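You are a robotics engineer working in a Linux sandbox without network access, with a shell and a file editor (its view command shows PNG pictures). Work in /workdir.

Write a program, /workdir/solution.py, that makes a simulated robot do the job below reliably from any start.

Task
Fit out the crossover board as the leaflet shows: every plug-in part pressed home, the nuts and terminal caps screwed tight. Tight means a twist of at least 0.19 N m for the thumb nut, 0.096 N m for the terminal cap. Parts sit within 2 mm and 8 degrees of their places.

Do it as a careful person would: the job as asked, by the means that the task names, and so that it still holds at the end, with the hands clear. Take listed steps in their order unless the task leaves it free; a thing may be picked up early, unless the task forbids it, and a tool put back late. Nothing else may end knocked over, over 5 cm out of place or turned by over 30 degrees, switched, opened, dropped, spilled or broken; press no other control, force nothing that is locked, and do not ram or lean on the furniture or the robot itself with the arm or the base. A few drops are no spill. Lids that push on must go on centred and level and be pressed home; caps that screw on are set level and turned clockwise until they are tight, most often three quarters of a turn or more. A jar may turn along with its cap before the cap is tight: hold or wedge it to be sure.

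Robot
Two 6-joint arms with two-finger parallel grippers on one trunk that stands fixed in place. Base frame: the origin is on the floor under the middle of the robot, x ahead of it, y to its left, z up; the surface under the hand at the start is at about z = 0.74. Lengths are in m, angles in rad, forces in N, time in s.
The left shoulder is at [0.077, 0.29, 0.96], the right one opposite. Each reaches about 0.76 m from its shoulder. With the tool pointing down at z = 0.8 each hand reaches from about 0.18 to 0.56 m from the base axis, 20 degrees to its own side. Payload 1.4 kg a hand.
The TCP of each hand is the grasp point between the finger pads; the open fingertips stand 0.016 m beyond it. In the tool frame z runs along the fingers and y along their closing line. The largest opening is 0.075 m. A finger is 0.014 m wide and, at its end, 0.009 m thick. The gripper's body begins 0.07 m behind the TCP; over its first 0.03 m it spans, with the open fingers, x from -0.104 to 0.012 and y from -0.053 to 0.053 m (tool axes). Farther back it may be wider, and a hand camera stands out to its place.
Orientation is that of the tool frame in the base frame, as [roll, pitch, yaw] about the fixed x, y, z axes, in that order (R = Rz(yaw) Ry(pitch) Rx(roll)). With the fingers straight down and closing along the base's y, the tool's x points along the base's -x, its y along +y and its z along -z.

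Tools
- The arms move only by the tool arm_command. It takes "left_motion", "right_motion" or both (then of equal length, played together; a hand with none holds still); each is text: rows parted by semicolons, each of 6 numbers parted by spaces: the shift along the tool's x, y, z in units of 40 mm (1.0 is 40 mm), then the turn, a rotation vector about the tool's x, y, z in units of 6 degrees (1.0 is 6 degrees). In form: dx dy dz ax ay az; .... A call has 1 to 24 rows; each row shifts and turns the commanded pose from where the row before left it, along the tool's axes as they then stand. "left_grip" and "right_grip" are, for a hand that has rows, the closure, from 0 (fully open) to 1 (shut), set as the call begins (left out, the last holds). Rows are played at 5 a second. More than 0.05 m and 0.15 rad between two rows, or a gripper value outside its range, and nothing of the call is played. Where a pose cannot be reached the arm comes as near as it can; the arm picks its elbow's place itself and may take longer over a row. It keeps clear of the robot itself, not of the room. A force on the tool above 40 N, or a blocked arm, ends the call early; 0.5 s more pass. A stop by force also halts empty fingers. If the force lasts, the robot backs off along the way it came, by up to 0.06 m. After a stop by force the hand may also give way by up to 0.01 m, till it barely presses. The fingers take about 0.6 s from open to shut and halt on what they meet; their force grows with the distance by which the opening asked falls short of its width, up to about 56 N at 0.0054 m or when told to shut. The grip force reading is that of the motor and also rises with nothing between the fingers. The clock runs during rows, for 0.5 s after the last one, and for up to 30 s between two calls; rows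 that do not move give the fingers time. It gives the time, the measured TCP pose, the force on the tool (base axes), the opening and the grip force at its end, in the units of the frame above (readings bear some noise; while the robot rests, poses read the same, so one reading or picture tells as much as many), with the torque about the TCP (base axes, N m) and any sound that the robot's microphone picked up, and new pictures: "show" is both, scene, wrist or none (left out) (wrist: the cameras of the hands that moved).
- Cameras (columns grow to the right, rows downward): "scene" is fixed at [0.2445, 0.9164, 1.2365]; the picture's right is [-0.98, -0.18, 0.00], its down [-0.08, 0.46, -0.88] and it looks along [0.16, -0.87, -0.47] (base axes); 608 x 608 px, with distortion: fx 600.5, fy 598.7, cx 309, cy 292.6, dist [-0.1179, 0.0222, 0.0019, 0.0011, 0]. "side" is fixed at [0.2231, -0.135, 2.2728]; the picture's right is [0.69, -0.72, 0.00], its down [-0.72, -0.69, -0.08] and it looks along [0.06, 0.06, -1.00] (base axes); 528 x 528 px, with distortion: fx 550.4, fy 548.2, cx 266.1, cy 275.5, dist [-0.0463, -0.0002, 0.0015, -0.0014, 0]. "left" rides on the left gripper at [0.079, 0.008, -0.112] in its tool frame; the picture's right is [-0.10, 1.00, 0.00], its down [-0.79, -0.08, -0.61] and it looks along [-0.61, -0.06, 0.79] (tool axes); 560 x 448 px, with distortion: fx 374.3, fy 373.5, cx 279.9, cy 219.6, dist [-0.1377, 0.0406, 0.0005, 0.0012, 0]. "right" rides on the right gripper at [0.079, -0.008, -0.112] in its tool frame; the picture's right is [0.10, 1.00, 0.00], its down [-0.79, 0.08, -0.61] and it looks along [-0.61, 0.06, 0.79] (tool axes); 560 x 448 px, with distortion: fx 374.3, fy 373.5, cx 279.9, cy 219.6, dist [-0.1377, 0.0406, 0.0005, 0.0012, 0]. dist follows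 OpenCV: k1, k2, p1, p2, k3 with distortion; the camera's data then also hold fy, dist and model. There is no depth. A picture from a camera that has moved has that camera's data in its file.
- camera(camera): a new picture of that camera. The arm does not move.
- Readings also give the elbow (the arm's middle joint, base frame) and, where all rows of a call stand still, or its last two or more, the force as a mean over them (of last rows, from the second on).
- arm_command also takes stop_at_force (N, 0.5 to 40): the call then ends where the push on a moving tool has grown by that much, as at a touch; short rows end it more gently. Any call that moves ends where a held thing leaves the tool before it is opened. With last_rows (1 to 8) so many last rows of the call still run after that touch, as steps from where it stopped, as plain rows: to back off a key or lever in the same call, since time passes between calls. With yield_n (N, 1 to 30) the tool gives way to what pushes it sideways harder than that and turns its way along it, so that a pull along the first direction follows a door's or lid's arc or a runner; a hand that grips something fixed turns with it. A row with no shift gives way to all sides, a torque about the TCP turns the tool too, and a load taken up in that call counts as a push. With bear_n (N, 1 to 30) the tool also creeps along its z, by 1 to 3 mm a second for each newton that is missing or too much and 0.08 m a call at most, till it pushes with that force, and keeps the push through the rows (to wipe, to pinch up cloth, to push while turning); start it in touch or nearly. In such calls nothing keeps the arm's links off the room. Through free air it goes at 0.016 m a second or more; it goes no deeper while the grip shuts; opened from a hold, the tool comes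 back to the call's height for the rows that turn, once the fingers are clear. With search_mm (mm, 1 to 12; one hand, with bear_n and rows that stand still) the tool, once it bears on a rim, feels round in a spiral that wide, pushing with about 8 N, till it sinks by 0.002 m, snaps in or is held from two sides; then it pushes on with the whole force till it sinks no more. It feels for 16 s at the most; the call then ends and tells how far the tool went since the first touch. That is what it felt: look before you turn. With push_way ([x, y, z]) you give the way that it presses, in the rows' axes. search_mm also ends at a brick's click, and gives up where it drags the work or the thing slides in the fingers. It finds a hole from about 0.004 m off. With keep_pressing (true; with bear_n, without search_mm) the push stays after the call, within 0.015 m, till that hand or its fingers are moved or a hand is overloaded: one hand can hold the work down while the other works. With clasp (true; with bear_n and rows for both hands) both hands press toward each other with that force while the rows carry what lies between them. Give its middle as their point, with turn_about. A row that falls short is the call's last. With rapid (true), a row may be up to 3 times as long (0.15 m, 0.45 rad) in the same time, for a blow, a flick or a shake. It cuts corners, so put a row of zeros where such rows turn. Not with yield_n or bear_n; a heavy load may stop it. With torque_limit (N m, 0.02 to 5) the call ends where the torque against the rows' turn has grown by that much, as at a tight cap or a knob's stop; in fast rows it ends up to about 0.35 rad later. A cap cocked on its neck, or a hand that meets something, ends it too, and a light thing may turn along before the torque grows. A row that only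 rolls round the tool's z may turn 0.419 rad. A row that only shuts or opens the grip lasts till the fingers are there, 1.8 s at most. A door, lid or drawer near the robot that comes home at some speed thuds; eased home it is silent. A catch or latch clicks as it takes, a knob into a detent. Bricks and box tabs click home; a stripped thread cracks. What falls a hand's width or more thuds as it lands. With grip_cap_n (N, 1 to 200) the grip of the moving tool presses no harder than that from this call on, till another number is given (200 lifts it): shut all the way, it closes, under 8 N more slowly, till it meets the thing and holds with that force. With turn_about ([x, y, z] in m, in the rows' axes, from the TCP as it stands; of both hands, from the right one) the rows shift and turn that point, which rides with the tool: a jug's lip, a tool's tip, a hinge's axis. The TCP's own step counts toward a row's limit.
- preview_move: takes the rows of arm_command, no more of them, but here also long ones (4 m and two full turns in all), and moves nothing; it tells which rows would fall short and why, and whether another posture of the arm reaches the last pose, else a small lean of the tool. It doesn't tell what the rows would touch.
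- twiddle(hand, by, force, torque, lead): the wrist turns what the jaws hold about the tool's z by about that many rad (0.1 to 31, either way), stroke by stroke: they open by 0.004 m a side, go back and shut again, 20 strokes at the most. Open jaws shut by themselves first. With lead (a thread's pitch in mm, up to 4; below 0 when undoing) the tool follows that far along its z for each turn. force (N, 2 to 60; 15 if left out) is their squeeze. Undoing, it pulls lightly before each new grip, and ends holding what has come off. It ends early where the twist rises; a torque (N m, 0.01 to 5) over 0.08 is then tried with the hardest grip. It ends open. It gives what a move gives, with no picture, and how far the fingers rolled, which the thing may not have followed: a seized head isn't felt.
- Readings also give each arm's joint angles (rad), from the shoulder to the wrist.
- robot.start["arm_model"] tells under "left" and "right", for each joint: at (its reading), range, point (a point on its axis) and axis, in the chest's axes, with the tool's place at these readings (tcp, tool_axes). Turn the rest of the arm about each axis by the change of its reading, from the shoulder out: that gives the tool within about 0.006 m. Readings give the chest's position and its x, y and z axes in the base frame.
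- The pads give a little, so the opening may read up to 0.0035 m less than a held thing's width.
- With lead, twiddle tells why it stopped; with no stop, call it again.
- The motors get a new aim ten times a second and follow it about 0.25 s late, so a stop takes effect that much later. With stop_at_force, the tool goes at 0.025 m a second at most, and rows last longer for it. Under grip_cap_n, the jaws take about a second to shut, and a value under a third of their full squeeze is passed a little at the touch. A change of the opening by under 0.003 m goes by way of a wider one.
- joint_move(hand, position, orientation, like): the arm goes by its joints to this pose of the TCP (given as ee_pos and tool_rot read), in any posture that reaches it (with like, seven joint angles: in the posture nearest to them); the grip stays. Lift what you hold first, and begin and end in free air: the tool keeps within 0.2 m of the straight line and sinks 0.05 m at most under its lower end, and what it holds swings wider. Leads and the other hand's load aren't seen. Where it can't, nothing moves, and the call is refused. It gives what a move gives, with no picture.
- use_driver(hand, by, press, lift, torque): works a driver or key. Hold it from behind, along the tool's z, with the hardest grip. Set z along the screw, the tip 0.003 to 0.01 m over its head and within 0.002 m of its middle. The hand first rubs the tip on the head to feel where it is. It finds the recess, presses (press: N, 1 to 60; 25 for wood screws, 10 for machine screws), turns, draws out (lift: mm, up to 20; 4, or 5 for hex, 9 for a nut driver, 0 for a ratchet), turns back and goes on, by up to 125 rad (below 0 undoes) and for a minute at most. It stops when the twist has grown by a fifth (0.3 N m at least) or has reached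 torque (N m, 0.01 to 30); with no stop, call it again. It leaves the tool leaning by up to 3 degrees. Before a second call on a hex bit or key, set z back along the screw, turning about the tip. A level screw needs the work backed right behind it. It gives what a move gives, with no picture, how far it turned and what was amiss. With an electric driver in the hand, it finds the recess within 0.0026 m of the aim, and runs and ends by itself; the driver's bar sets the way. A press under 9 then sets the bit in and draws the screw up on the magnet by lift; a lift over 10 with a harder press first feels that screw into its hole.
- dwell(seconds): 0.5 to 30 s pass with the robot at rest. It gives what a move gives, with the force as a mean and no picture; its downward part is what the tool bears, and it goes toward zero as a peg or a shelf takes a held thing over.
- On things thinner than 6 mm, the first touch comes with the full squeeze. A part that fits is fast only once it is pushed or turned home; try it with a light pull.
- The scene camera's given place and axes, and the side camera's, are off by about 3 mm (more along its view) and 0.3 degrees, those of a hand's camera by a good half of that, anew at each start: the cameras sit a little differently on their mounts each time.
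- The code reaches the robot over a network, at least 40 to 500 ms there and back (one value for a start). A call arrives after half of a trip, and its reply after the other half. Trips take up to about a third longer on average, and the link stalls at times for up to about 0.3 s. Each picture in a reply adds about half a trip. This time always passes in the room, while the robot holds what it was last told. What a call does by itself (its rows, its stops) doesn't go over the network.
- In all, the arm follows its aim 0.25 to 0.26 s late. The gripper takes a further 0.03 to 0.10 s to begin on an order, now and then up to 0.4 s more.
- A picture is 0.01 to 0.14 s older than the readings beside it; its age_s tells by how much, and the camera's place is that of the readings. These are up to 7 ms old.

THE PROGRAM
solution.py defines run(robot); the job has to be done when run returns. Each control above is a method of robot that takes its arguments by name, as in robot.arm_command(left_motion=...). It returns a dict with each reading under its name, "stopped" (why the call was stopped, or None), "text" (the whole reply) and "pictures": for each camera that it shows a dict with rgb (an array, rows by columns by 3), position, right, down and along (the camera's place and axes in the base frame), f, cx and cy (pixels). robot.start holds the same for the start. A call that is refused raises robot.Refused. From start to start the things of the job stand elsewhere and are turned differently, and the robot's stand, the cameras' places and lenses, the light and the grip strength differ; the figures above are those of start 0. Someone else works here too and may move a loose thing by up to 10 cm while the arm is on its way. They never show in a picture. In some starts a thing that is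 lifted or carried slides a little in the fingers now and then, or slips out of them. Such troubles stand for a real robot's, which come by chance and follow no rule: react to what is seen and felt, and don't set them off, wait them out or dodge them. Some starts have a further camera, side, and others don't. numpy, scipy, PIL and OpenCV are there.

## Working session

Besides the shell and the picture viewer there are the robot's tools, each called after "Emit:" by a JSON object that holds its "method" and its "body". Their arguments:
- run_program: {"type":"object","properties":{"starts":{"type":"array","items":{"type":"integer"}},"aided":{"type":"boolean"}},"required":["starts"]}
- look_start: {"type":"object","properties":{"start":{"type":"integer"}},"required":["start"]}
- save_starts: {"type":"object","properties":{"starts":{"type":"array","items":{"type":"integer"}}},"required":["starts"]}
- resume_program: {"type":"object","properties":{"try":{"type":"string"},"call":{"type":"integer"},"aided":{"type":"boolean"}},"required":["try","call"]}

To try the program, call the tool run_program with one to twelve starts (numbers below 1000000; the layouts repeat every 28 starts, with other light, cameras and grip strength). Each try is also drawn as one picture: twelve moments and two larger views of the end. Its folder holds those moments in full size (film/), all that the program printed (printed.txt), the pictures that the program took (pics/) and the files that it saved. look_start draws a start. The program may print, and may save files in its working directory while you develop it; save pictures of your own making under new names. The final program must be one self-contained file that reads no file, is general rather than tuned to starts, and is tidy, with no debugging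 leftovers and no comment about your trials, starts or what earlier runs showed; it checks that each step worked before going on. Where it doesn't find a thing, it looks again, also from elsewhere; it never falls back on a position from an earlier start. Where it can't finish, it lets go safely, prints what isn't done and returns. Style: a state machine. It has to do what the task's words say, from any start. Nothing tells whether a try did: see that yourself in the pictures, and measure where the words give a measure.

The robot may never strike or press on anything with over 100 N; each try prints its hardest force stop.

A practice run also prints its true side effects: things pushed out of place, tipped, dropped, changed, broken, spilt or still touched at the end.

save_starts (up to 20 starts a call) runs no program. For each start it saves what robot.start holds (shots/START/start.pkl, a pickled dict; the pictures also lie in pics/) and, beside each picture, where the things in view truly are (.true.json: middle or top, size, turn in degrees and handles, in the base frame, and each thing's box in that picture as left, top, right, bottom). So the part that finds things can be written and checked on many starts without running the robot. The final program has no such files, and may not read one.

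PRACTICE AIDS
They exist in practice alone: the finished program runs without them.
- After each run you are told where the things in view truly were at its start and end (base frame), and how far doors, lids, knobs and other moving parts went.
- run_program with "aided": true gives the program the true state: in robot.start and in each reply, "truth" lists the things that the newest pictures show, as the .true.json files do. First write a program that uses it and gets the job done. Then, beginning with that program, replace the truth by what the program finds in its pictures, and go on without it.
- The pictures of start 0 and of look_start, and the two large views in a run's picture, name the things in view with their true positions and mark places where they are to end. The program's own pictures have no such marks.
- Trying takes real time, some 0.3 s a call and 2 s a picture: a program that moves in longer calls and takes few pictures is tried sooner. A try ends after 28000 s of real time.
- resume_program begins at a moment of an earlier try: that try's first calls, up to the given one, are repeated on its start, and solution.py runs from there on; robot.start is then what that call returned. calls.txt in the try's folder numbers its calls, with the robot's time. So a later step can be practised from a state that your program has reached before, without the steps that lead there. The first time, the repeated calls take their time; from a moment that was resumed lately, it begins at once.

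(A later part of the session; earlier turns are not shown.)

```bash
cd /workdir; cat src/h_rig.py src/i_move.py
```

```text
from g_space import *


# ----------------------------------------------------------------- the arms

STICTION = np.array([3.0, 7.0, 5.0, 4.0, 4.5, 4.5]) * 1e-3
STIFFNESS = np.array([80, 80, 80, 10, 10, 10.0])
ROW_UNITS = np.repeat([40, 6 * DEG], 3)
ROW_SHIFT, ROW_TURN = 42.0, 0.135


class Trouble(Exception):
    """A step did not work out."""


class Arm:
    """One arm: its readings, the aim that its motors hold, and what it carries."""

    def __init__(self, side, calibration, reply):
        self.side, self.calibration = side, calibration
        self.joints = self.aim = inverse(inv(ARM_BASE[side]) @ read_pose(reply, side))
        self.heading = self.sense = np.zeros(6)
        self.trim = np.eye(4)
        self.load = None
        self.read(reply)

    def read(self, reply):
        joints = inverse(inv(ARM_BASE[self.side]) @ read_pose(reply, self.side))
        self.sense = np.clip(self.sense + self.heading * np.abs(joints - self.joints) / 0.003, -1, 1)
        self.joints = joints
        self.opening = 1000 * reply[self.side + '_grip_width']
        self.squeeze = reply[self.side + '_grasp_force']
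        self.force = np.array(reply.get(self.side + '_mean force', reply[self.side + '_wrist_force']), float)

    def aim_through(self, aims):
        """The rows of arm_command that take the motors through these aims."""
        aims = np.vstack([self.aim, aims])
        for step in np.diff(aims, axis=0):
            self.heading = np.where(np.abs(step) > 0.0005, np.sign(step), self.heading)
        self.aim = aims[-1]
        poses = forward(aims)
        rows = untwist(inv(poses[:-1]) @ poses[1:]) / ROW_UNITS
        return ';'.join(' '.join(f'{value:.6f}' for value in row) for row in rows)

    @property
    def pose(self):
        return self.calibration.tool(self.side, self.joints, self.sense) @ self.trim

    @property
    def mount(self):
        return self.calibration.arms[self.side]['mount']

    @property
    def hand(self):
        return Hand(self.pose, self.opening)

    def solve(self, pose):
        return self.calibration.joints(self.side, pose @ inv(self.trim))

    def tool(self, joints):
        return self.calibration.tool(self.side, joints)

    def links(self, joints):
        balls = link_balls(self.calibration.true_joints(self.side, joints))
        balls[..., :3] = apply(self.calibration.arms[self.side]['origin'], balls[..., :3])
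        return balls

    def balls(self, joints, opening=None):
        """The whole arm, with what it carries, as balls."""
        hand = hand_balls(self.opening if opening is None else opening)
        if self.load:
            hand = np.vstack([hand, place_balls(self.load.in_hand, part_balls(self.load.kind))])
        return np.concatenate([self.links(joints), place_balls(self.tool(joints), hand)], -2)

    def can_take(self, joints, room=0.05):
        """Whether the joints are in range, with the hand clear of its own arm."""
        fine = joint_room(joints) > room
        links = link_balls(joints[fine])
        fine[fine] = ((ball_gaps(place_balls(forward(joints[fine]), BODY_BALLS[[0, 2, -1]]), links[:, :6]) > 5)
                      & (links[:, 6, 0] * np.cos(joints[fine][:, 0]) + links[:, 6, 1] * np.sin(joints[fine][:, 0]) > 90))
        return fine

    def strain(self, joints, point, force, torque=(0, 0, 0)):
        """How far beyond the joints the motors have to aim for a force (N) at a point of the tool, and a torque (N m)."""
        poses = self.tool(joints[..., None, :] + 1e-4 * np.vstack([np.zeros(6), np.eye(6)])) @ shift(point)
        moves = untwist(inv(poses[..., :1, :, :]) @ poses[..., 1:, :, :]) / 1e-4
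        axes = np.swapaxes(poses[..., 0, :3, :3], -1, -2)
        wrench = np.concatenate([axes @ np.multiply(force, 1e-3)[..., None], axes @ np.asarray(torque, float)[..., None]], -2)
        return (moves @ wrench)[..., 0] / STIFFNESS

    def aims(self, path):
        """Aims that draw the joints along the path in spite of their friction."""
        slack, aims = self.aim - self.joints, []
        for joints, step in zip(path, np.diff(np.vstack([self.joints, path]), axis=0)):
            slack = np.clip(slack + 1.5 * step, np.minimum(slack, -STICTION), np.maximum(slack, STICTION))
            aims.append(joints + slack)
        return np.array(aims)


def pace(paths, speed=1.0):
    """Dense joint paths of any lengths as rows of one length that start and end gently."""
    fine = np.linspace(0, 1, 100)

    def at(path, shares):
        return np.stack([np.interp(shares, np.linspace(0, 1, len(path)), column) for column in path.T], -1)

    effort = 1e-6
    for path in paths.values():
        poses = forward(at(path, fine))
        steps = untwist(inv(poses[:-1]) @ poses[1:])
        effort = np.maximum(effort, np.maximum(norm(steps[:, :3]) / ROW_SHIFT, norm(steps[:, 3:]) / ROW_TURN))
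    spent = np.concatenate([[0], np.cumsum(effort)])
    count = int(spent[-1] / speed * 1.1 + 1.7)
    weights = np.minimum(1, 0.5 * np.minimum(np.arange(count) + 1.2, count - np.arange(count)))
    shares = np.interp(np.cumsum(weights) / weights.sum() * spent[-1], spent, fine)
    return {key: at(path, shares) for key, path in paths.items()}


class Rig:
    """Both arms, moved and read in the board frame."""

    def __init__(self, robot):
        self.robot = robot
        self.calibration = Calibration()
        self.arms = [Arm(side, self.calibration, robot.start) for side in SIDES]

    def other(self, arm):
        return self.arms[1 - self.arms.index(arm)]

    def call(self, tool, **arguments):
        reply = getattr(self.robot, tool)(**arguments)
        for arm in self.arms:
            arm.read(reply)
        return reply

    def play(self, aims, grips=None, hold=0, show='none', **options):
        """Send the motors through the aims; grips are openings in mm."""
        aims = {arm: np.vstack([rows] + [rows[-1:]] * hold) for arm, rows in aims.items()}
        count = len(next(iter(aims.values())))
        for first in range(0, count, 24):
            arguments = {arm.side + '_grip': float(np.clip(1 - opening / OPEN, 0, 1)) for arm, opening in (grips or {}).items()}
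            for arm, rows in aims.items():
                arguments[arm.side + '_motion'] = arm.aim_through(rows[first:first + 24])
            reply = self.call('arm_command', show=show if first + 24 >= count else 'none', **arguments, **options)
            if reply['stopped']:
                self.anchor(*aims)
                break
        return reply

    @staticmethod
    def anchor(*arms):
        """Take it that the motors aim near to where the joints are."""
        for arm in arms:
            arm.aim = arm.joints + np.clip(arm.aim - arm.joints, -1.5 * STICTION, 1.5 * STICTION)

    def follow(self, paths, speed=1.0, **options):
        """Move the arms together along joint paths."""
        rows = pace({arm: np.vstack([arm.joints, path]) for arm, path in paths.items()}, speed)
        return self.play({arm: arm.aims(path) for arm, path in rows.items()}, **options)

    def press(self, arm, point, force, torque=(0, 0, 0), rows=3, **options):
        """Stay put, and build up a force at a point of the tool, and a torque."""
        goal = arm.joints + arm.strain(arm.joints, point, force, torque)
        return self.play({arm: np.linspace(arm.aim, goal, rows + 1)[1:]}, hold=2, **options)

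    def line(self, arm, pose):
        path = arm.solve(between(arm.pose, pose, 8))
        if joint_room(path).min() < -0.02:
            raise Trouble('a pose is out of reach')
        return path

    def slide(self, arm, pose, speed=0.3, **options):
        """Move the tool on a straight line."""
        return self.follow({arm: self.line(arm, pose)}, speed, **options)

    def settle(self, arm, pose, focus=(0, 0, FINGER_TIP), within=1.0, tries=3):
        """Nudge the tool until its point focus is where pose puts it; returns the miss that is left."""
        focus = np.asarray(focus, float)
        for attempt in range(tries + 1):
            miss = apply(pose, focus) - apply(arm.pose, focus)
            if attempt == tries or not within < norm(miss) < 6:
                return miss
            self.play({arm: (arm.aim + arm.solve(shift(0.8 * miss) @ arm.pose) - arm.solve(arm.pose))[None]}, hold=1)

    def grip(self, arm, opening, **options):
        return self.play({arm: arm.aim[None]}, {arm: opening}, **options)

    def view(self, arm, picture):
        view = View(picture, arm.pose @ arm.mount)
        view.free = hand_mask(view, arm.mount, arm.opening + 2 * bool(arm.load))
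        view.cover(np.vstack([arm.links(arm.joints)[:6], self.other(arm).balls(self.other(arm).joints)]))
        view.hands = [each.hand for each in self.arms]
        return view

    def learn(self, arm, view, solids):
        """Look for the board in a fresh view; where it shows, improve the calibration and the view's pose."""
        calibration, side = self.calibration, arm.side
        if view.sees(view.project(PRINT_LINES[:, 2])).sum() < 14:
            return False
        found = track_board(view, solids, np.clip(2 * calibration.doubt(side, arm.joints), 1.5, 8))
        if found is None:
            return False
        pose, information = found[:2]
        calibration.add(side, arm.joints, arm.sense, pose, information)
        calibration.fit(1)
        expected = calibration.camera(side, arm.joints, arm.sense) @ PIVOT
        gain = np.linalg.solve(information + np.linalg.inv(3 * calibration.MISFIT), information)
        view.pose = expected @ twist(gain @ untwist(inv(expected) @ pose @ PIVOT)) @ inv(PIVOT)
        arm.trim = inv(calibration.tool(side, arm.joints, arm.sense)) @ view.pose @ inv(arm.mount)
        view.hands = [each.hand for each in self.arms]
        return True
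from h_rig import *
from itertools import islice


# ------------------------------------------------------- moving about the bench

PARKED = {side: inverse(inv(ARM_BASE[side]) @ downward([290, 440 * sign, 1000], 0.3 * sign))
          for side, sign in zip(SIDES, (1, -1))}
TRAVEL_GAP = 14.0


class Part:
    """A part, with its pose on the bench or in a hand.

    The score tells how well pictures bear the pose out; rough means that only its whereabouts are known."""

    def __init__(self, kind, pose, score=0.0, rough=False):
        self.kind, self.pose, self.score, self.rough = kind, pose, score, rough
        self.pins_known = False
        self.in_hand = None
        self.place = None

    @property
    def upright(self):
        return self.pose[2, 2] > 0.9

    @property
    def solids(self):
        kind = self.kind
        if self.rough:
            return [Solid(shift(self.pose[:3, 3]), [norm(kind.half[1:]) + 3] * 2 + [kind.half.max() + 5], True)]
        body = Solid(self.pose, kind.half, kind.round)
        if not kind.pitch or self.place:
            return [body]
        pins = self.pose @ shift([0, 0, -kind.half[2] - PIN_LENGTH / 2])
        return [body, Solid(pins, [1, kind.pitch / 2 + 1, PIN_LENGTH / 2])]


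class Mover(Rig):
    """The rig, with what it knows of the things around it."""

    def __init__(self, robot):
        super().__init__(robot)
        self.parts = []
        self.backdrop = [BACK_OF_BENCH]
        self.random = np.random.default_rng(0)

    def things(self, skip=None):
        """What stands on the board and the table."""
        return FITTINGS + [solid for part in self.parts if part is not skip and part.in_hand is None for solid in part.solids]

    def obstacles(self, skip=None):
        pedestal = Solid(self.calibration.arms['base'] @ PEDESTAL.pose, PEDESTAL.half)
        return [TABLE_TOP, pedestal] + self.backdrop + BOARD + RAILS + self.things(skip)

    def room(self, arm, joints, opening=None, skip=None):
        """How far the arm keeps from the obstacles at each set of joint angles."""
        return gaps(arm.balls(joints, opening)[..., 1:, :], self.obstacles(skip))

    @staticmethod
    def room_between(a, a_joints, b, b_joints):
        """How far two arms keep from each other."""
        a_balls, b_balls, links = a.balls(a_joints), b.balls(b_joints), len(LINK_BALLS) + 2
        return np.min([hand_gaps(a_balls, b.tool(b_joints), b.opening), hand_gaps(b_balls, a.tool(a_joints), a.opening),
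                       ball_gaps(a_balls[..., :links, :], b_balls[..., :links, :]) - 10], 0)

    def raised(self, arm, joints, height):
        lifted = self.calibration.joints(arm.side, shift([0, 0, height]) @ arm.tool(joints))
        return lifted if joint_room(lifted) > 0.02 else np.clip(joints + np.array([0, -1.5, 1, 0, 0, 0]) * height / 400,
                                                                JOINT_LOW + 0.03, JOINT_HIGH - 0.03)

    def routes(self, arm, goal, opening=None):
        """Joint paths to the goal that keep clear of the obstacles, the plainest first."""
        start = arm.joints
        detours = [[]]
        for height in (50, 110):
            up, over = self.raised(arm, start, height), self.raised(arm, goal, height)
            detours += [[self.raised(arm, (start + goal) / 2, height)], [up], [over], [up, over]]
        detours += [[up, PARKED[arm.side], over]]
        detours += [[up, (up + over) / 2 + self.random.normal(0, 0.4, 6), over] for _ in range(25)]
        for detour in detours:
            path = interpolate([start] + detour + [goal])
            if arm.can_take(path[2:-2], -0.03).all():
                room = self.room(arm, path, opening)
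                if keeps_clear(room, TRAVEL_GAP):
                    yield path

    def travel(self, goals, grips=None, **options):
        """Take one arm or both to joint angles; an arm without a goal makes way if it has to."""
        grips = grips or {}
        goals = {arm: goals.get(arm, arm.joints) for arm in self.arms} | goals
        moving = [arm for arm in self.arms if goals[arm] is not arm.joints]
        openings = {arm: max(arm.opening, grips.get(arm, 0)) for arm in self.arms}
        paths = {arm: next(self.routes(arm, goals[arm], openings[arm]), None) for arm in moving}
        if any(path is None for path in paths.values()):
            raise Trouble('there is no clear way')
        if not self.pass_each_other(paths):
            idle = self.other(moving[0]) if len(moving) == 1 else None
            aside = {idle: next(self.routes(idle, PARKED[idle.side]), idle.joints[None])} if idle else {}
            if not (idle and self.pass_each_other(paths | aside)):
                return self.travel_in_turn({arm: goals[arm] for arm in moving}, grips, **options)
            paths |= aside
        return self.run_paths(paths, grips, **options)

    def run_paths(self, paths, grips=None, **options):
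        for arm in paths:
            arm.trim = np.eye(4)
        reply = self.follow(paths, grips={arm: grips[arm] for arm in grips or {} if arm in paths}, hold=1, **options)
        self.anchor(*paths)
        if reply['stopped']:
            raise Trouble('a move was stopped: ' + reply['stopped'])
        return reply

    def pass_each_other(self, paths):
        rows = pace({arm: paths.get(arm, np.array([arm.joints] * 2)) for arm in self.arms}, 0.6)
        a, b = (np.vstack([arm.joints, rows[arm]]) for arm in self.arms)
        return keeps_clear(self.room_between(self.arms[0], a, self.arms[1], b), 20)

    def travel_in_turn(self, goals, grips, **options):
        """Park whichever arm is in the way, then move one arm after the other."""
        waiting, reply = list(goals), None
        unparked = [arm for arm in self.arms[::-1] if arm not in goals] + waiting[::-1]
        while waiting:
            moves = [(arm, goals[arm], waiting) for arm in waiting] + [(arm, PARKED[arm.side], unparked) for arm in unparked]
            for arm, goal, queue in moves:
                others = [each for each in waiting if each is not arm]
                blocked = self.room_between(arm, goal, self.other(arm), self.other(arm).joints) < 2
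                if blocked or (queue is unparked and arm in goals and arm not in waiting):
                    continue
                routes = islice(self.routes(arm, goal, max(arm.opening, grips.get(arm, 0))), 8)
                path = next((path for path in routes if self.pass_each_other({arm: path})), None)
                if path is not None:
                    last = queue is waiting and not others
                    reply = self.run_paths({arm: path}, grips, **(options if last else {}))
                    queue.remove(arm)
                    break
            else:
                raise Trouble('the arms are in each other\'s way')
        return reply

    def picture(self, camera, reply=None):
        """The camera's picture in the reply, or else a new one."""
        return (reply or {}).get('pictures', {}).get(camera) or self.robot.camera(camera=camera)['pictures'][camera]

    def look(self, arm, reply=None):
        view = self.view(arm, self.picture(arm.side, reply))
        carried = [Solid(each.pose @ each.load.in_hand, each.load.kind.half + 2, each.load.kind.round)
                   for each in self.arms if each.load]
        self.learn(arm, view, self.things() + carried + [self.other(arm).hand] * self.are_close())
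        return view

    def are_close(self):
        return bool(norm(self.arms[0].pose[:3, 3] - self.arms[1].pose[:3, 3]) < 330)

    def viewpoints(self, arm, target, distances=(180, 240), elevations=(55, 88), apart_from=(), aims=(2, 19), count=1):
        """Joint angles at which the hand's camera has the target ahead of its fingers, the nearest first."""
        draw = lambda low, high: self.random.uniform(low, high, 3000)
        bearing = turn(2, draw(-np.pi, np.pi)) @ turn(1, (90 + draw(*elevations)) * DEG)
        cameras = (shift(target) @ bearing @ shift(-draw(*distances)[:, None] * EZ) @ turn(2, draw(-np.pi, np.pi))
                   @ turn(0, -draw(*aims) * DEG))
        joints = self.calibration.joints(arm.side, cameras @ inv(arm.mount))
        cost = norm((joints - arm.joints) * [2, 2, 1.5, 1, 1, 0.7]) + 0.004 * norm(cameras[:, :3, 3] - target)
        cost += 2 * np.maximum(0.6 + (cameras @ inv(arm.mount))[:, 2, 2], 0)
        for view in apart_from:
            cost += 6 * np.maximum(0.55 - norm(unit(view.eye - target) + bearing[:, :3, 2]), 0)
        order = np.flatnonzero(arm.can_take(joints, 0.06))
        order, found = order[np.argsort(cost[order])], []
        for batch in (order[:8], order[8:80]):
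            if len(batch) and len(found) < count:
                found += list(joints[batch[self.room(arm, joints[batch], None if arm.load else OPEN) > 20]])
        return found[:count]

    def look_from(self, arm, joints):
        return self.look(arm, self.go_alone(arm, joints, None if arm.load else OPEN))

    def go_alone(self, arm, joints, opening=None):
        """Take an arm to joint angles and a picture from there, with the other arm out of the way."""
        idle = self.other(arm)
        goals = {arm: joints} | ({idle: PARKED[idle.side]} if np.abs(idle.joints - PARKED[idle.side]).max() > 0.1 else {})
        return self.travel(goals, {arm: opening} if opening else {}, show='wrist' if len(goals) == 1 else 'none')


def keeps_clear(room, gap):
    """Whether a path keeps the gap, or near its ends at least no less than the ends themselves."""
    steps = np.arange(len(room))
    return bool(np.all(room >= np.minimum(gap, np.minimum(room[0] + steps, room[-1] + steps[::-1]) - 1.5)))
```

```bash
cd /workdir; cat src/k_see.py dev/t39.py dev/sdata.py dev/replay.py
```

```text
from j_grasp import *


# ------------------------------------------------------------------- looking

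BENCH = np.array([[TABLE_FRONT + 4, -560], [285, 580]])


class Looker(Planner):
    """Finds the board, the leaflet and the parts, and measures them."""

    def __init__(self, robot):
        super().__init__(robot)
        self.leaflet = None

    def find_leaflet(self, views, margin):
        """Take the leaflet for an obstacle, which reaches margin mm beyond what the views suggest."""
        picture = self.robot.start['pictures']['scene']
        low, high = np.array([(50, -340), (380, 340)])
        if self.leaflet is not None:
            low, high = np.maximum(low, self.leaflet[:2, 3] - 130), np.minimum(high, self.leaflet[:2, 3] + 130)
            points = apply(self.leaflet, leaflet_probes()[0][:, 0])
            views = sorted(views, key=lambda view: -view.sees(view.project(points)).sum())[:8]
        self.leaflet = search_leaflet([View(picture, self.calibration.arms['base'] @ camera_pose(picture))] + views, low, high)
        self.backdrop = [BACK_OF_BENCH, Solid(self.leaflet @ shift([57, 0, 140]), [62 + margin / 4, 216 + margin, 165])]

    def seat_cameras(self):
        for arm in self.arms:
            view = self.view(arm, self.robot.start['pictures'][arm.side])
            seat, support, information = fit_seat(view, arm.side, arm.opening)
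            if support > 0.4:
                self.calibration.seats[arm.side] = (seat, np.linalg.cholesky(information).T)
        self.calibration.fit()

    def lock_on(self, arm):
        """Search a view from high above for the board, and take it as the arm's first sighting."""
        calibration, views = self.calibration, []
        for _ in range(6):
            for joints in self.viewpoints(arm, np.zeros(3), (300, 350), (55, 85), views, (8, 16)):
                views.append(self.view(arm, self.picture(arm.side, self.go_alone(arm, joints))))
                view, fits = views[-1], []
                area = min(3 * calibration.doubt(arm.side, arm.joints), 130)
                for view.pose in search_board(view, area, np.array([-5, -2.5, 0, 2.5, 5]) * DEG)[:4]:
                    fits.append(track_board(view, FITTINGS, 8) or (None, None, 0))
                view.pose, information, good = max(fits, key=lambda fit: fit[2])[:3]
                if good >= 40:
                    calibration.add(arm.side, arm.joints, arm.sense, view.pose, information)
                    calibration.fit(4)
                    return view
                view.pose = arm.pose @ arm.mount
        raise Trouble('the board is not to be found')

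    def calibrate(self, arm, count):
        """Look at the board in the postures about which the least is known."""
        views = []
        for _ in range(count):
            target = np.array([0, self.random.uniform(-70, 70), 0])
            choices = self.viewpoints(arm, target, (190, 260), (50, 88), count=40)
            if choices:
                doubts = np.array([self.calibration.doubt(arm.side, joints) for joints in choices])
                views.append(self.look_from(arm, choices[np.argmin(np.abs(doubts - 4))]))
        return views

    def find_board(self):
        self.seat_cameras()
        self.find_leaflet([], 80)
        views = []
        for arm in self.arms:
            views.append(self.lock_on(arm))
            self.find_leaflet(views, 60)
            views += self.calibrate(arm, 5)
        return views

    def nearer_arm(self, point):
        return min(self.arms, key=lambda arm: norm(self.calibration.arms[arm.side]['origin'][:3, 3] - point))

    def survey(self, area, views=()):
        """Add views until each spot of an area of the table has been seen from two sides."""
        spots = np.stack(np.meshgrid(*map(np.arange, area[0] + 5, area[1], (25, 25)), TABLE + 8), -1).reshape(-1, 3)
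        spots = spots[gaps(np.c_[spots, np.zeros(len(spots))][:, None], self.backdrop) > 10]
        views, lens = list(views), {arm: self.view(arm, self.robot.start['pictures'][arm.side]) for arm in self.arms}

        def shows(view):
            return view.sees(view.project(spots)) & (norm(spots - view.eye) < 430) & (unit(view.eye - spots)[:, 2] > 0.68)

        wanted = np.maximum(2 - sum((shows(view) for view in views), np.zeros(len(spots))), 0)
        for _ in range(26):
            if np.sum(wanted ** 2) <= 0.015 * len(spots):
                break
            side = spots[np.argmax(wanted * (2000 + spots[:, 1])), 1]
            targets = self.random.choice(spots, 3, p=unit(wanted * np.exp((spots[:, 1] - side).clip(None, 0) / 120)) ** 2)
            options = []
            for target in targets:
                arm = self.nearer_arm(target)
                for joints in self.viewpoints(arm, target, (250, 340), (55, 88), aims=(0, 14), count=8):
                    lens[arm].pose = self.calibration.camera(arm.side, joints)
                    fresh = min([norm(view.eye - lens[arm].eye) for view in views] + [80]) / 80
                    options.append((fresh * shows(lens[arm]) @ wanted ** 2, arm, joints))
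            gain, arm, joints = max(options, key=lambda option: option[0], default=(0, None, None))
            if gain:
                views.append(self.look_from(arm, joints))
                wanted = np.maximum(wanted - shows(views[-1]), 0)
            else:
                wanted[norm(spots[:, None] - targets).min(1) < 40] = 0
        return views

    def take_stock(self, area, views):
        """Replace what is known of the loose parts in an area of the table by what the views show."""
        x, y = np.meshgrid(*map(np.arange, area[0], area[1], (3.0, 3.0)), indexing='ij')
        grid = np.stack([x, y, np.where((np.abs(x) < 95) & (np.abs(y) < 150), 8, -6)], -1)
        loose = [part for part in self.parts if not part.place and part.in_hand is None]
        self.parts = [part for part in self.parts if part not in loose]
        wanted = {kind: sum(place.kind is kind for place in PLACES) - sum(part.kind is kind for part in self.parts) for kind in KINDS}
        total, weights = colour_maps(views, grid, self.backdrop[1:] + self.things())
        found = [self.sight(kind, spot, views) for kind in KINDS if wanted[kind]
                 for spot in colour_spots(kind, total, weights, grid, wanted[kind] + 4)]
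        for part in loose:
            if not np.all((part.pose[:2, 3] > area[0] + 10) & (part.pose[:2, 3] < area[1] - 10)):
                found.append(part)
        for part in sorted(filter(None, found), key=lambda part: (part.kind is LOAD, -part.score)):
            others = [each.solids[0] for each in self.parts if each.in_hand is None and not each.rough]
            crowded = (gaps(np.r_[part.pose[:3, 3], 0][None], others) < min(part.kind.half) - 2.5
                       or any(norm(each.pose[:2, 3] - part.pose[:2, 3]) < 16 for each in self.parts if each.rough))
            if wanted[part.kind] and not crowded:
                wanted[part.kind] -= 1
                self.parts.append(part)

    def sight(self, kind, spot, views):
        """The part near the spot, as the two best views show it, if it is there."""
        ring, solids = spot + norm(kind.half) * np.array([EX, EY, -EX, -EY]), BOARD + RAILS + self.things()
        merits = [view.sees(view.project(ring)).mean() ** 2 * view.scale(spot) * unit(view.eye - spot)[2] ** 2 for view in views]
        views, fits = [views[k] for k in np.argsort(merits)[::-1][:2] if merits[k] > 0.2], []
        for view in views:
            pose, support = self.fit_resting(kind, [view], spot, 9, solids, 2)
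            fits.append((support, likeness(kind, pose, [view], solids), pose))
        if not fits:
            return None
        support, colour = np.mean([fit[:2] for fit in fits], 0)
        part = Part(kind, max(fits, key=lambda fit: fit[0])[2], support + colour, support < 0.64)
        self.find_pins(part, views, solids)
        return part if support > 0.3 and colour > 0.15 and part.score > 0.62 else None

    @staticmethod
    def fit_resting(kind, views, spot, reach, solids, count):
        """The best fit to the views of a part that rests on the table, the board or a rail, and its support."""
        x, y = spot[:2]
        edge = gaps(np.array([[x, y, -1, 0]]), BOARD + RAILS)
        levels = [TABLE] * bool(edge > -0.5 or max(abs(x) - 90, abs(y) - 145) > 0) + [0] * bool(edge < reach)
        poses = np.concatenate([resting_poses(kind, x, y, level) for level in levels])
        moves = square_grid(reach, 1.5, (-1.5, 1.5) if len(views) > 1 else (0,))
        scores = outline_scores(kind, views, poses, moves, solids)
        if not kind.pitch:
            scores *= 0.85 + 0.15 * poses[:, 2, 2:3]
        fits = [fit_part(kind, views, pose, spread_along(inv(pose), [5, 5, 2], [1, 1, 8]), solids, (4, 3, 2))[:2]
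                for pose in best_few(poses, moves, scores, count)]
        return max(fits, key=lambda fit: fit[1])

    @staticmethod
    def fit_leaning(kind, views, spot, solids):
        """The best fit to the views of a part in any attitude, and its support."""
        poses, moves = leaning_poses(kind, spot), square_grid(10, 2, np.arange(-8, 15, 2))
        fits = [fit_part(kind, views, pose, spread_along(np.eye(4), [4] * 3, [10] * 3), solids, (6, 4, 3, 2))[:2]
                for pose in best_few(poses, moves, outline_scores(kind, views, poses, moves, solids, 1.0), 10)]
        corners = np.c_[body_edges(kind)[0][:, -1], np.zeros(len(body_edges(kind)[0]))]
        sunk = [-gaps(place_balls(pose, corners), [TABLE_TOP] + BOARD + RAILS) for pose, _ in fits]
        return max(((pose, support - 0.04 * max(depth - 2, 0)) for (pose, support), depth in zip(fits, sunk)), key=lambda fit: fit[1])

    @staticmethod
    def find_pins(part, views, solids):
        """Turn the part's pose so that it has its pins where the views show them; a part without pins is taken top up."""
        variants = pin_variants(part.kind, part.pose)
        if part.kind.pitch:
            evidence = pin_evidence(part.kind, views, variants, solids)
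            part.pose = variants[np.argmax(evidence)]
            rivals = variants[:, :3, 2] @ part.pose[:3, 2] < 0.5
            part.pins_known = evidence.max() > max(evidence[rivals].max() + 4, 1.5) and not part.kind.round
        elif part.pose[2, 2] < -0.5:
            part.pose = variants[-1]

    def measure(self, part, views, leaning):
        """Fit a loose part to close views, and tell whether they bear it out."""
        kind, solids, spot = part.kind, BOARD + RAILS + self.things(part), part.pose[:3, 3]
        solids = [solid for solid in solids if solid.distance(spot) > 2 or solid in BOARD + RAILS]
        pose, support = self.fit_resting(kind, views, spot, 12, solids, 5)
        if leaning:
            other, better = self.fit_leaning(kind, views, spot, solids)
            pose, support = (other, better) if better > support + 0.04 else (pose, support)
        colour = likeness(kind, pose, views, solids)
        if support < 0.42 or colour < (0.12 if kind.colour == 'grey' else 0.25):
            return False
        part.pose, part.score, part.rough = pose, support + colour, support < 0.68 and not leaning
        self.find_pins(part, views, solids)
        return True

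    def inspect(self, part):
        """Look at a loose part from close by; returns whether it is there, and the views."""
        arm, views, there = self.nearer_arm(part.pose[:3, 3]), [], False
        for count in (2, 1):
            for _ in range(count):
                views += [self.look_from(arm, joints) for joints in self.viewpoints(arm, part.pose[:3, 3], apart_from=views)]
            there = bool(views) and self.measure(part, views, count == 1)
            propped = gaps(place_balls(part.pose, part_balls(part.kind)), BOARD + RAILS + self.things(part)) < 3
            if there and not (part.rough or propped):
                break
        for other in self.parts:
            if there and other.rough and norm(other.pose[:3, 3] - part.pose[:3, 3]) < 70:
                self.measure(other, views, True)
        return there, views
from sdata import *
from replay import Replay
runs=sys.argv[1:] or sorted(os.path.basename(p) for p in glob.glob('/workdir/runs/01[56]_*'))
def setup(r):
    views,close,truth,back,base=sdata(r)
    if r.endswith('51'): views=views[1:]
    m=Looker(Replay(r));c=m.calibration;c.state[:4]=(untwist(inv(base))[[0,1,2,5]]-c.USUAL[:4])/c.SPREAD[:4];c.arms=c.unpack(c.state)
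    return m,views,close,truth
if __name__=='__main__':
  ims=[]
  for r in runs:
    m,views,close,truth=setup(r);t=time.time()
    m.find_leaflet([],80);l0=m.leaflet[:2,3];m.find_leaflet(views[:1],60);l1=m.leaflet[:2,3];m.find_leaflet(views,0);t1=time.time()
    m.take_stock(BENCH,views);t2=time.time()
    for t_,vs in close:
        cands=[p for p in m.parts if p.kind.name==t_['name']]
        if cands:
            p=min(cands,key=lambda p:norm(vs[0].project(p.pose[:3,3])-[280,170]));ok=m.measure(p,vs,True)
            if not ok: print('  not confirmed',p.kind.name)
    print(r,l0,l1,m.leaflet[:2,3],f'{t1-t:.1f} {t2-t1:.1f}',len(m.parts),[(p.kind.name[:6],round(p.score,2)) for p in m.parts if p.rough or p.score<1.1])
    for p in sorted(m.parts,key=lambda p:KINDS.index(p.kind)):
        c=p.pose[:3,3];ring=c+22*np.array([EX,EY,-EX,-EY]);v=max(views,key=lambda v:v.sees(v.project(ring)).mean()**2*v.scale(c)*unit(v.eye-c)[2]**2)
        ims.append(crop(v,c,p.kind,p.pose,n=80,half=34))
    ims+=[np.zeros((80,80,3),np.uint8)]*(18-len(m.parts))
    pickle.dump((m.leaflet,[(p.kind.name,p.pose,p.score,p.rough) for p in m.parts]),open(f'/tmp/stock_{r}.pkl','wb'))
  mont(ims,'t.png',18)
import sys;sys.path.insert(0,'/workdir/src');sys.path.insert(0,'/workdir/dev')
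from l_work import *
import pickle,time,json,glob,os
from rec import calls,load
from mont import mont
np.set_printoptions(precision=2,suppress=True,linewidth=200)
NAMED={p.kind.name:p.kind for p in PLACES}
def sdata(run):
    C=calls(run);data,base,back=pickle.load(open(f'/workdir/runs/{run}/views.pkl','rb'));views=[];close=[]
    for n,side,pose,free,hands,t in data:
        p=C[n][2]['pictures'][side];v=View(load(p),pose);v.file=p['file'];v.free=np.unpackbits(free).reshape(448,560);v.hands=[Hand(*h) for h in hands]
        if t is None: views.append(v)
        elif close and close[-1][0]==t: close[-1][1].append(v)
        else: close.append((t,[v]))
    T=C[0][2]['truth'];T=T['things'] if isinstance(T,dict) else T
    truth=[(NAMED[t['name']],apply(base,1000*np.array(t['centre'])),t) for t in T if t['name'] in NAMED]
    return views,close,truth,[Solid(*b) for b in back],base
def crop(v,c,kind=None,pose=None,half=42,n=200,img=None):
    s=v.scale(c);uv=v.project(c);k=n/(2*half*s)
    M=np.array([[k,0,n/2-k*uv[0]],[0,k,n/2-k*uv[1]]]);im=cv2.warpAffine(v.rgb if img is None else img,M,(n,n),flags=cv2.INTER_CUBIC)[...,::-1].copy()
    if pose is not None:
        st,seen=part_outline(kind,apply(inv(pose),v.eye));st=list(st[seen.all(1)])+(list(pin_strokes(kind)) if kind.pitch else [])
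        for l in st:
            for p in v.project(apply(pose,l))[[0,3,5]]*k+M[:,2]: cv2.circle(im,tuple(p.round().astype(int)),0,(255,0,255),-1)
    return im
import sys,os,importlib.util,tempfile
sys.path.insert(0,'/workdir/dev')
from rec import calls,load
import numpy as np
class Done(BaseException): pass
class Replay:
    class Refused(Exception): pass
    def __init__(s,run,upto=None):
        s.C=calls(run);s.n=0;s.upto=upto or len(s.C)-1;s.start=s.full(0)
    def full(s,n):
        r=dict(s.C[n][2]);r['pictures']={k:load(p) for k,p in r['pictures'].items()};return r
    def __getattr__(s,name):
        def call(**a):
            if s.n>=s.upto: raise Done()
            s.n+=1
            if s.C[s.n][0]!=name: print('DIVERGED at',s.n,s.C[s.n][0],name);raise Done()
            if isinstance(s.C[s.n][2],str): raise s.Refused(s.C[s.n][2])
            return s.full(s.n)
        return call
def module(path):
    spec=importlib.util.spec_from_file_location('sol',path);S=importlib.util.module_from_spec(spec);sys.modules['sol']=S;spec.loader.exec_module(S);return S
def replay(run,upto=None,path=None,prepare=None):
    """Returns the module, the rig, and the views (call number, side, view)."""
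    d=f'/workdir/runs/{run}';S=module(path or d+'/solution.py');R=Replay(run,upto);rigs=[];views=[]
    init,view=S.Rig.__init__,S.Rig.view
    def init2(self,*a): rigs.append(self);init(self,*a)
    def view2(self,arm,p): v=view(self,arm,p);v.file=p['file'];views.append((R.n,arm.side,v));return v
    S.Rig.__init__,S.Rig.view=init2,view2
    if prepare: prepare(S,R)
    here=os.getcwd();os.makedirs('/tmp/replay',exist_ok=True);os.chdir('/tmp/replay')
    try: S.run(R)
    except Done: pass
    os.chdir(here);return S,rigs[0],views
```

```bash
cd /workdir; cat src/j_grasp.py src/l_work.py
```

```text
from i_move import *
import heapq


# ------------------------------------------------------------------- grasps
# A grasp is the tool's pose in the part's frame.

APPROACH = 42.0
MARGINS = (7.0, 4.5, 3.0)
PASSING_COST = 4.0


class Grasps:
    """A set of grasps of one kind of part, each with the width held and a cost."""

    def __init__(self, kind, poses, cost=None):
        self.kind, self.poses = kind, poses
        self.width = np.full(len(poses), float(kind.size[0])) if kind.round else np.abs(poses[:, :3, 1]) @ kind.size
        self.cost = np.zeros(len(poses)) if cost is None else cost

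    def __len__(self):
        return len(self.poses)

    def __getitem__(self, which):
        return Grasps(self.kind, self.poses[which], self.cost[which])

    def plus(self, cost):
        """The grasps that stay possible when a further cost is added, the cheapest first."""
        total = self.cost + cost
        return Grasps(self.kind, self.poses, total)[np.argsort(total)[:np.isfinite(total).sum()]]

    def firmness(self):
        """The area (mm2) of the part's flank that lies well inside the pads."""
        half = self.kind.half
        low, high = self.kind.flank
        up, across = np.linspace(low + 0.5, high - 0.5, 12), np.linspace(-0.9, 0.9, 1 if self.kind.round else 8)
        breadth = np.full(len(self), 5.0) if self.kind.round else half[:2].sum() - self.width / 2
        sideways = np.cross(self.poses[:, :3, 1], EZ) * (breadth * (not self.kind.round))[:, None]
        points = (up[:, None, None] * EZ + across[:, None] * sideways[:, None, None]).reshape(len(self), -1, 3)
        x, _, z = np.moveaxis(apply(inv(self.poses), points), -1, 0)
        depth = np.min([7 - np.abs(x), FINGER_TIP - z, z + 8], 0)
        return np.clip(depth / 3, 0, 1).mean(1) * 2 * (high - low) * breadth

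    def tip_heights(self):
        """How far the fingers stay above the part's bottom."""
        return apply(self.poses, FINGER_POINTS)[..., 2].min(1) + self.kind.half[2]

    def varied(self, count):
        """The cheapest few for each direction of the tool and each height of the fingertips on a plug-in part."""
        heights = np.round((self.poses[:, 2, 3] + FINGER_TIP * self.poses[:, 2, 2]) / 3) * bool(self.kind.pitch)
        return self.first_of(np.c_[np.round(self.poses[:, :3, 1:3].reshape(-1, 6), 2), heights], count)

    def first_of(self, keys, count=1):
        """The cheapest few for each row of keys, the cheapest first."""
        group = np.unique(keys + 0.0, axis=0, return_inverse=True)[1].ravel()
        order = np.lexsort((self.cost, group))
        return self[order[np.arange(len(order)) - np.searchsorted(group[order], group[order]) < count]].plus(0)


def grasp_family(kind, closings, approach, tilts, offsets, depth_step):
    """Grasps that close along the given axes and come from near the given direction, all in the part's frame."""
    reach = norm(kind.half)
    places = shift([[x, 0, z] for x in offsets for z in np.arange(-reach - 12, reach - 8, depth_step)])
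    turns = np.array([frame(np.cross(closing, approach), approach - closing * (closing @ approach), np.zeros(3))
                      for closing in closings])
    grasps = Grasps(kind, ((turns[:, None] @ turn(1, np.array(tilts) * DEG))[:, :, None] @ places).reshape(-1, 4, 4))
    firmness = grasps.firmness()
    return grasps.plus(np.where(firmness > 24, 60 / (firmness + 1), np.inf))


def closing_axes(kind, count=12):
    angles = np.arange(count if kind.round else 4) * 2 * np.pi / (count if kind.round else 4)
    return np.stack([np.cos(angles), np.sin(angles), 0 * angles], -1)


def from_above(grasps):
    """Those grasps that leave the foot of an upright part free, and bear on its middle."""
    heights, middle = grasps.tip_heights(), apply(grasps.poses, np.array([[0, 0, 8.0]]))[:, 0, :2]
    return grasps.plus(np.where(heights > 2.4, ramp(heights, 4.5, 2) + 0.01 * norm(middle) ** 2, np.inf))


@lru_cache(None)
def head_grasps(kind):
    """Grasps with which a part may be fitted; for a part without pins, all close along its y."""
    closings, offsets = (closing_axes(kind), (-4, 0, 4)) if kind.pitch else ([EY], (0,))
    return from_above(grasp_family(kind, closings, -EZ, (-35, -25, -12, 0, 12, 25, 35), offsets, 1.0)).varied(1)


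@lru_cache(None)
def passing_grasps(kind):
    """Grasps from the sides and from below, for a hand that holds a part only until the other takes it back."""
    families = [grasp_family(kind, closing_axes(kind, 8), -EZ, tilts, offsets, 1.5)
                for tilts, offsets in (((90, 270), np.array([1.5, 4.5]) - kind.half[2]), ((180,), (0,)))]
    poses, cost = (np.concatenate([getattr(family, name) for family in families]) for name in ('poses', 'cost'))
    return Grasps(kind, poses, cost).plus(0.02 * np.sum(poses[:, :3, 2] * poses[:, :3, 3], -1) + 0.5).varied(1)


def hands_apart(kind, grasp, others):
    """How far two hands keep from each other when the part goes from the grasp to each of the others."""
    width = Grasps(kind, grasp[None]).width[0]
    relative = inv(grasp) @ others.poses
    room = np.full(len(others), -1.0)
    for taken in np.unique(others.width.round()):
        which = np.flatnonzero(others.width.round() == taken)
        gap = np.full(len(which), np.inf)
        for giver, taker, back in ((width, taken + 2 * MARGINS[1], 0), (width + 2 * MARGINS[2], taken, 0),
                                   (width, taken + 2 * MARGINS[1], 15), (width + 2 * MARGINS[2], taken, -15)):
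            live = gap > 1
            poses = shift([0, 0, -min(back, 0)]) @ relative[which[live]] @ shift([0, 0, -max(back, 0)])
            gap[live] = np.minimum(gap[live], np.minimum(
                hand_gaps(place_balls(poses, hand_balls(taker)), np.eye(4), giver),
                hand_gaps(place_balls(inv(poses), hand_balls(giver)), np.eye(4), taker)))
        room[which] = gap
    return room


def takers(kind, grasp, choices):
    """Those of the choices with which the other hand can take a part over from the grasp."""
    choices = choices[choices.poses[:, :3, 2] @ grasp[:3, 2] < 0.45]
    room = hands_apart(kind, grasp, choices)
    choices = choices.plus(np.where(room > 1.8, 4 / np.maximum(room, 1), np.inf))
    return choices.first_of(np.round(choices.poses[:, :3, 1:3].reshape(-1, 6), 2))


class Planner(Mover):
    """Chooses how to take a part, and how to pass it between the hands until one can fit it."""

    def posture_cost(self, arm, tools, lift):
        """What speaks against each tool pose, which has to be in reach also when lifted; infinite if out of reach."""
        joints = self.calibration.joints(arm.side, np.stack([tools, shift([0, 0, lift]) @ tools]))
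        fine = (joint_room(joints).min(0) > 0.04) & (tools[:, 2, 2] < -0.6)
        fine[fine] = arm.can_take(joints[0, fine], 0.04)
        cost = 0.04 / np.maximum(joint_room(joints).min(0), 0.01) + 2.5 * ramp(joints[0, :, 2], 0.85, 0.4)
        return np.where(fine, cost + 5 * (1 + tools[:, 2, 2]), np.inf)

    def room_cost(self, arm, tools, openings, skip=None):
        """What speaks against the room that the hand has on its way in; only the fingertips may go down to the table."""
        obstacles, room = self.obstacles(skip), np.full(len(tools), 8.0)
        balls = hand_balls(0) + np.multiply.outer(np.minimum(openings, OPEN), hand_balls(1) - hand_balls(0))
        balls[..., 3] += np.clip(0.08 * (6 - balls[..., 2]), 0, 6)
        for back in (0, 8, 20):
            live = np.flatnonzero(room > 1)
            there = np.concatenate([apply(tools[live] @ shift([0, 0, -back]), balls[live, :, :3]), balls[live, :, 3:]], -1)
            room[live] = np.min([room[live], gaps(there, obstacles[1:], 8.0), 5 * gaps(there, obstacles[:1], 2.0)], 0)
        live = np.flatnonzero(room > 1)
        room[live] *= gaps(arm.links(self.calibration.joints(arm.side, tools[live]))[:, 1:], obstacles) > 8
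        return np.where(room > 1, 1.5 / np.maximum(room, 1), np.inf)

    def stand_cost(self, arm, tools, openings, lift, skip=None):
        cost = self.posture_cost(arm, tools, lift)
        live = np.isfinite(cost)
        cost[live] += self.room_cost(arm, tools[live], np.broadcast_to(openings, cost.shape)[live], skip)
        return cost

    def margins(self, arm, part, grasps):
        """How much wider than the part the fingers may be on each side (zero if not at all), and the cost of that."""
        margin, cost = np.zeros(len(grasps)), np.full(len(grasps), np.inf)
        for each in MARGINS:
            todo = np.flatnonzero(margin == 0)
            cost[todo] = self.room_cost(arm, part.pose @ grasps.poses[todo], grasps.width[todo] + 2 * each, part) + 3 / each
            margin[todo[np.isfinite(cost[todo])]] = each
        return margin, cost

    def pick_grasps(self, arm, part):
        kind, down = part.kind, -part.pose[2, :3]
        if kind.round and abs(down[2]) < 0.8:
            closings = np.outer([1, -1], unit(np.cross(down, EZ)))
        else:
            closings = [axis for axis in closing_axes(kind, 24) if abs(axis @ down) < 0.75]
        offsets = range(-12, 13, 3) if len(closings) < 5 else (0,)
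        grasps = grasp_family(kind, closings, down, range(-40, 41, 10), offsets, 1.0)
        if part.upright and not kind.pitch:
            grasps = from_above(grasps)
        tips = apply(part.pose @ grasps.poses, np.array([[-7, 0, FINGER_TIP], [7, 0, FINGER_TIP]]))
        grasps = grasps[tips[..., 2].min(1) > TABLE + 0.5]
        grasps = grasps.plus(self.posture_cost(arm, part.pose @ grasps.poses, 30)).varied(4 if kind.pitch else 2)[:600]
        return grasps.plus(self.margins(arm, part, grasps)[1])

    def fitting(self, arm, place, grasps):
        """For each grasp: the cost of fitting a part with it, the part's pose for that, and how far it can be screwed."""
        kind = place.kind
        turns = np.arange(0, 360, 180 if kind.pitch else 7.5) * DEG
        poses = place.pose @ turn(2, turns)
        tools = (poses @ grasps.poses[:, None]).reshape(-1, 4, 4)
        openings = np.repeat(grasps.width, len(turns)) + 2 * MARGINS[0 if kind.torque else 2]
        cost = self.stand_cost(arm, tools, openings, place.lift + 15).reshape(len(grasps), len(turns))
        spans = np.zeros(cost.shape)
        if kind.torque:
            free = np.array([np.roll(np.isfinite(cost), steps, 1) for steps in range(1, 28)])
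            spans = np.cumprod(free, 0).sum(0) * turns[1]
            cost = np.where(spans > 0.7, cost + 8 / np.maximum(spans, 0.7), np.inf)
        best = np.arange(len(grasps)), cost.argmin(1)
        return cost[best], poses[best[1]], spans[best]

    def fitting_grasps(self, arm, place):
        grasps = head_grasps(place.kind)
        grasps = grasps.plus(self.fitting(arm, place, grasps)[0])[:200]
        if place.kind.pitch:
            return grasps
        poses = turn(2, np.arange(0, 360, 30) * DEG) @ grasps.poses[:, None]
        return Grasps(place.kind, poses.reshape(-1, 4, 4), np.repeat(grasps.cost, 12))

    def direct_grasps(self, arm, place, grasps):
        """Those of the grasps with which the arm can go on to fit the part itself."""
        grasps = grasps[grasps.poses[:, 2, 2] < -0.6]
        if not place.kind.pitch:
            grasps = grasps.first_of(np.round(grasps.poses[:, 2], 1))
        grasps = grasps[:80]
        return grasps.plus(self.fitting(arm, place, grasps)[0])

    def meetings(self, giver, grasp, taken, back=APPROACH):
        """Joint angles at which the giver offers a part in mid-air, and at which the other hand waits, back mm short of
        its pose taken; that may be a stack of poses to choose from."""
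        taker = self.other(giver)
        middle = self.calibration.arms['base'][1, 3]
        spots = self.random.uniform([-70, middle - 130, 75], [70, middle + 130, 230], (6000, 3))
        parts = twist(np.c_[spots, Rotation.random(6000, self.random).as_rotvec()])
        tools = np.stack([parts @ grasp, parts @ taken])
        tools = tools[:, np.all(tools[..., 2, 2] < 0.35, 0)]
        cost, stands = 0.002 * tools[0, :, 2, 3], []
        for arm, poses in zip((giver, taker), tools):
            joints = self.calibration.joints(arm.side, np.stack([poses, poses @ shift([0, 0, -back])]))
            room = joint_room(joints).min(0)
            cost += np.where(room > 0.08, 0.08 / np.maximum(room, 0.08) + 0.15 * norm(joints[0] - arm.joints), np.inf)
            stands.append(joints)
        order = np.argsort(cost)[:min(np.isfinite(cost).sum(), 48)]
        for best in np.split(order, [6, 18]):
            (give, leave), (take, wait) = stands[0][:, best], stands[1][:, best]
            fine = giver.can_take(give) & taker.can_take(take) & (ball_gaps(giver.links(give), taker.links(take)) > 20)
            for arm, joints in ((giver, give), (giver, leave), (taker, take), (taker, wait)):
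                fine &= self.room(arm, joints) > 20
            fine &= hand_gaps(giver.links(give), taker.tool(take), 40) > 15
            fine &= hand_gaps(taker.links(take), giver.tool(give), 40) > 15
            yield from zip(give[fine], wait[fine])

    def plan_way(self, place, starts, most=3):
        """The cheapest chain of (arm, grasp) from one of the arms' start grasps to a grasp that fits the part, with
        most handovers at most, and its cost."""
        kind, queue = place.kind, []
        finals = {arm: self.fitting_grasps(arm, place) for arm in self.arms} if most else {}
        least = {arm: grasps.cost.min(initial=np.inf) for arm, grasps in finals.items()}

        def add(cost, way, arm, grasps, done):
            ahead = 0 if done else 2.5 + min(PASSING_COST + least[self.other(arm)], 2 * PASSING_COST + 2.5 + least[arm])
            for grasp, more in zip(grasps.poses, grasps.cost):
                if np.isfinite(ahead):
                    heapq.heappush(queue, (cost + more + ahead, self.random.random(), cost + more, way + [(arm, grasp)], done))

        for arm, grasps in starts.items():
            add(0, [], arm, self.direct_grasps(arm, place, grasps)[:1], True)
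            if most:
                add(0, [], arm, grasps.varied(1)[:60], False)
        for _ in range(150):
            if not queue:
                break
            *_, cost, way, done = heapq.heappop(queue)
            arm, grasp = way[-1]
            if done and all(any(self.meetings(a, g, h)) for (a, g), (_, h) in zip(way, way[1:])):
                return way, cost
            if not done:
                taker = self.other(arm)
                add(cost + PASSING_COST, way, taker, takers(kind, grasp, finals[taker])[:3], True)
                if len(way) < most:
                    add(cost + PASSING_COST, way, taker, takers(kind, grasp, passing_grasps(kind))[:4], False)
        return None, np.inf

    def free_places(self, arm, part, goal):
        """Poses in which the arm can lay its part on the open table, those with room and near the goal first."""
        kind, grasp = part.kind, inv(part.in_hand)
        spots = np.stack(np.meshgrid(np.arange(TABLE_FRONT + 20, 230, 12), np.arange(-500, 540, 12), TABLE + 8), -1).reshape(-1, 3)
        radius = kind.half[0] if kind.round and not kind.pitch else norm(kind.half[1:]) + 4
        room = gaps(np.c_[spots, np.full(len(spots), radius)][:, None], self.obstacles()[2:], 35)
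        room = np.minimum(room, 3 * (spots[:, 0] - TABLE_FRONT - radius) + 10)
        cost = np.where(room > 5, 30 / np.maximum(room, 5) + 0.015 * norm((spots - goal)[:, :2]), np.inf)
        sides = [(np.eye(4), 6 * bool(kind.pitch)), (turn(0, np.pi), 5)]
        sides += [(turn(1, np.pi / 2) @ turn(2, roll), 4 * (not kind.pitch) + 3 * (abs(np.sin(roll)) > 0.5 and not kind.round))
                  for roll in np.arange(0, 360, 15 if kind.round else 90) * DEG]
        sides = [(shift([0, 0, -8 - apply(side, part_balls(kind)[:, :3])[:, 2].min()]) @ side, extra)
                 for side, extra in sides if (side @ grasp)[2, 2] < -0.6]
        for _ in range(40 * bool(sides)):
            spot = spots[np.argmin(cost)]
            if not np.isfinite(cost.min()):
                return
            cost[norm(spots - spot) < 20] = np.inf
            poses = np.concatenate([shift(spot) @ turn(2, np.arange(0, 360, 15) * DEG) @ side for side, _ in sides])
            against = self.stand_cost(arm, shift([0, 0, 1.5]) @ poses @ grasp, arm.opening + 2 * MARGINS[2], 30)
            against += np.repeat([extra for _, extra in sides], 24)
            if against.min() < np.inf:
                yield poses[np.argmin(against)]
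from k_see import *


# ------------------------------------------------------------------ handling

class Worker(Looker):
    """Picks parts up, passes them on and puts them in their places."""

    def close_in(self, arm, tool):
        for back, speed in ((10, 0.4), (0, 0.15)):
            self.slide(arm, tool @ shift([0, 0, -back]), speed, hold=1)
            self.settle(arm, tool @ shift([0, 0, -back]))

    def take(self, arm, part, width):
        """Shut the fingers on the part, which comes to lie in the middle between them."""
        self.grip(arm, 0, hold=1)
        if not -4.5 < arm.opening - width < 1.5:
            raise Trouble(f'the fingers missed the {part.kind.name}')
        held = inv(arm.pose) @ part.pose
        held[1, 3] = 0
        return held

    def refit_in_hand(self, arm, views, shifts=(2, 0.4, 2), turns=(0.7, 4, 0.7)):
        part = arm.load
        pose, support, _ = fit_part(part.kind, views, arm.pose @ part.in_hand, spread_along(inv(part.in_hand), shifts, turns))
        part.in_hand = inv(arm.pose) @ pose
        return support

    def pick(self, arm, part, grasp, margin):
        width = Grasps(part.kind, grasp[None]).width[0]
        reply = self.go_alone(arm, arm.solve(part.pose @ grasp @ shift([0, 0, -APPROACH])), min(width + 2 * margin, OPEN))
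        view = self.look(arm, reply)
        part.pose, support, _ = fit_part(part.kind, [view], part.pose, spread_along(inv(part.pose), [3, 3, 0.7], [0.5, 0.5, 2]),
                                         BOARD + RAILS + self.things(part), (8, 5, 3, 2))
        self.close_in(arm, part.pose @ grasp)
        part.in_hand, arm.load = self.take(arm, part, width), part
        reply = self.slide(arm, shift([0, 0, 30]) @ arm.pose, show='wrist')
        return support, self.refit_in_hand(arm, [self.look(arm, reply)])

    def hand_over(self, giver, taken):
        taker, part = self.other(giver), giver.load
        width = Grasps(part.kind, taken[None]).width[0]
        offer, wait = self.meeting(giver, inv(part.in_hand), taken)
        reply = self.travel({giver: offer, taker: wait}, {taker: width + 2 * MARGINS[1]}, show='wrist')
        views = [self.look(arm, reply) for arm in (giver, taker)]
        self.refit_in_hand(giver, views[:1])
        first = giver.pose @ part.in_hand
        part.pose, support, _ = fit_part(part.kind, views[1:], first, spread_along(np.eye(4), [1.5] * 3, [1] * 3), (), (8, 5, 3, 2))
        self.close_in(taker, part.pose @ taken)
        held = self.take(taker, part, width)
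        self.grip(giver, giver.opening + 2 * MARGINS[2] + 2)
        part.in_hand, giver.load, taker.load = held, None, part
        reply = self.follow({arm: self.line(arm, arm.pose @ shift([0, 0, -25])) for arm in self.arms}, 0.3, show='wrist')
        return support, untwist(inv(first) @ part.pose), self.refit_in_hand(taker, [self.look(arm, reply) for arm in self.arms][::1 if taker.side == 'left' else -1][:1])

    def best_turn(self, arm, place):
        """The pose at its place in which the arm can best put down the part that it holds."""
        part = arm.load
        poses = place.pose @ turn(2, np.arange(0, 360, 180 if part.kind.pitch else 7.5) * DEG)
        tools = poses @ inv(part.in_hand)
        cost, joints = self.posture_cost(arm, tools, shift([0, 0, 15 + place.mouth - place.z]))
        room = self.hand_room(tools, [arm.opening + 8] * len(tools), self.obstacles())
        return poses[np.argmin(cost + 2 / np.maximum(room, 0.01) + 0.05 * norm(joints - arm.joints))]
```

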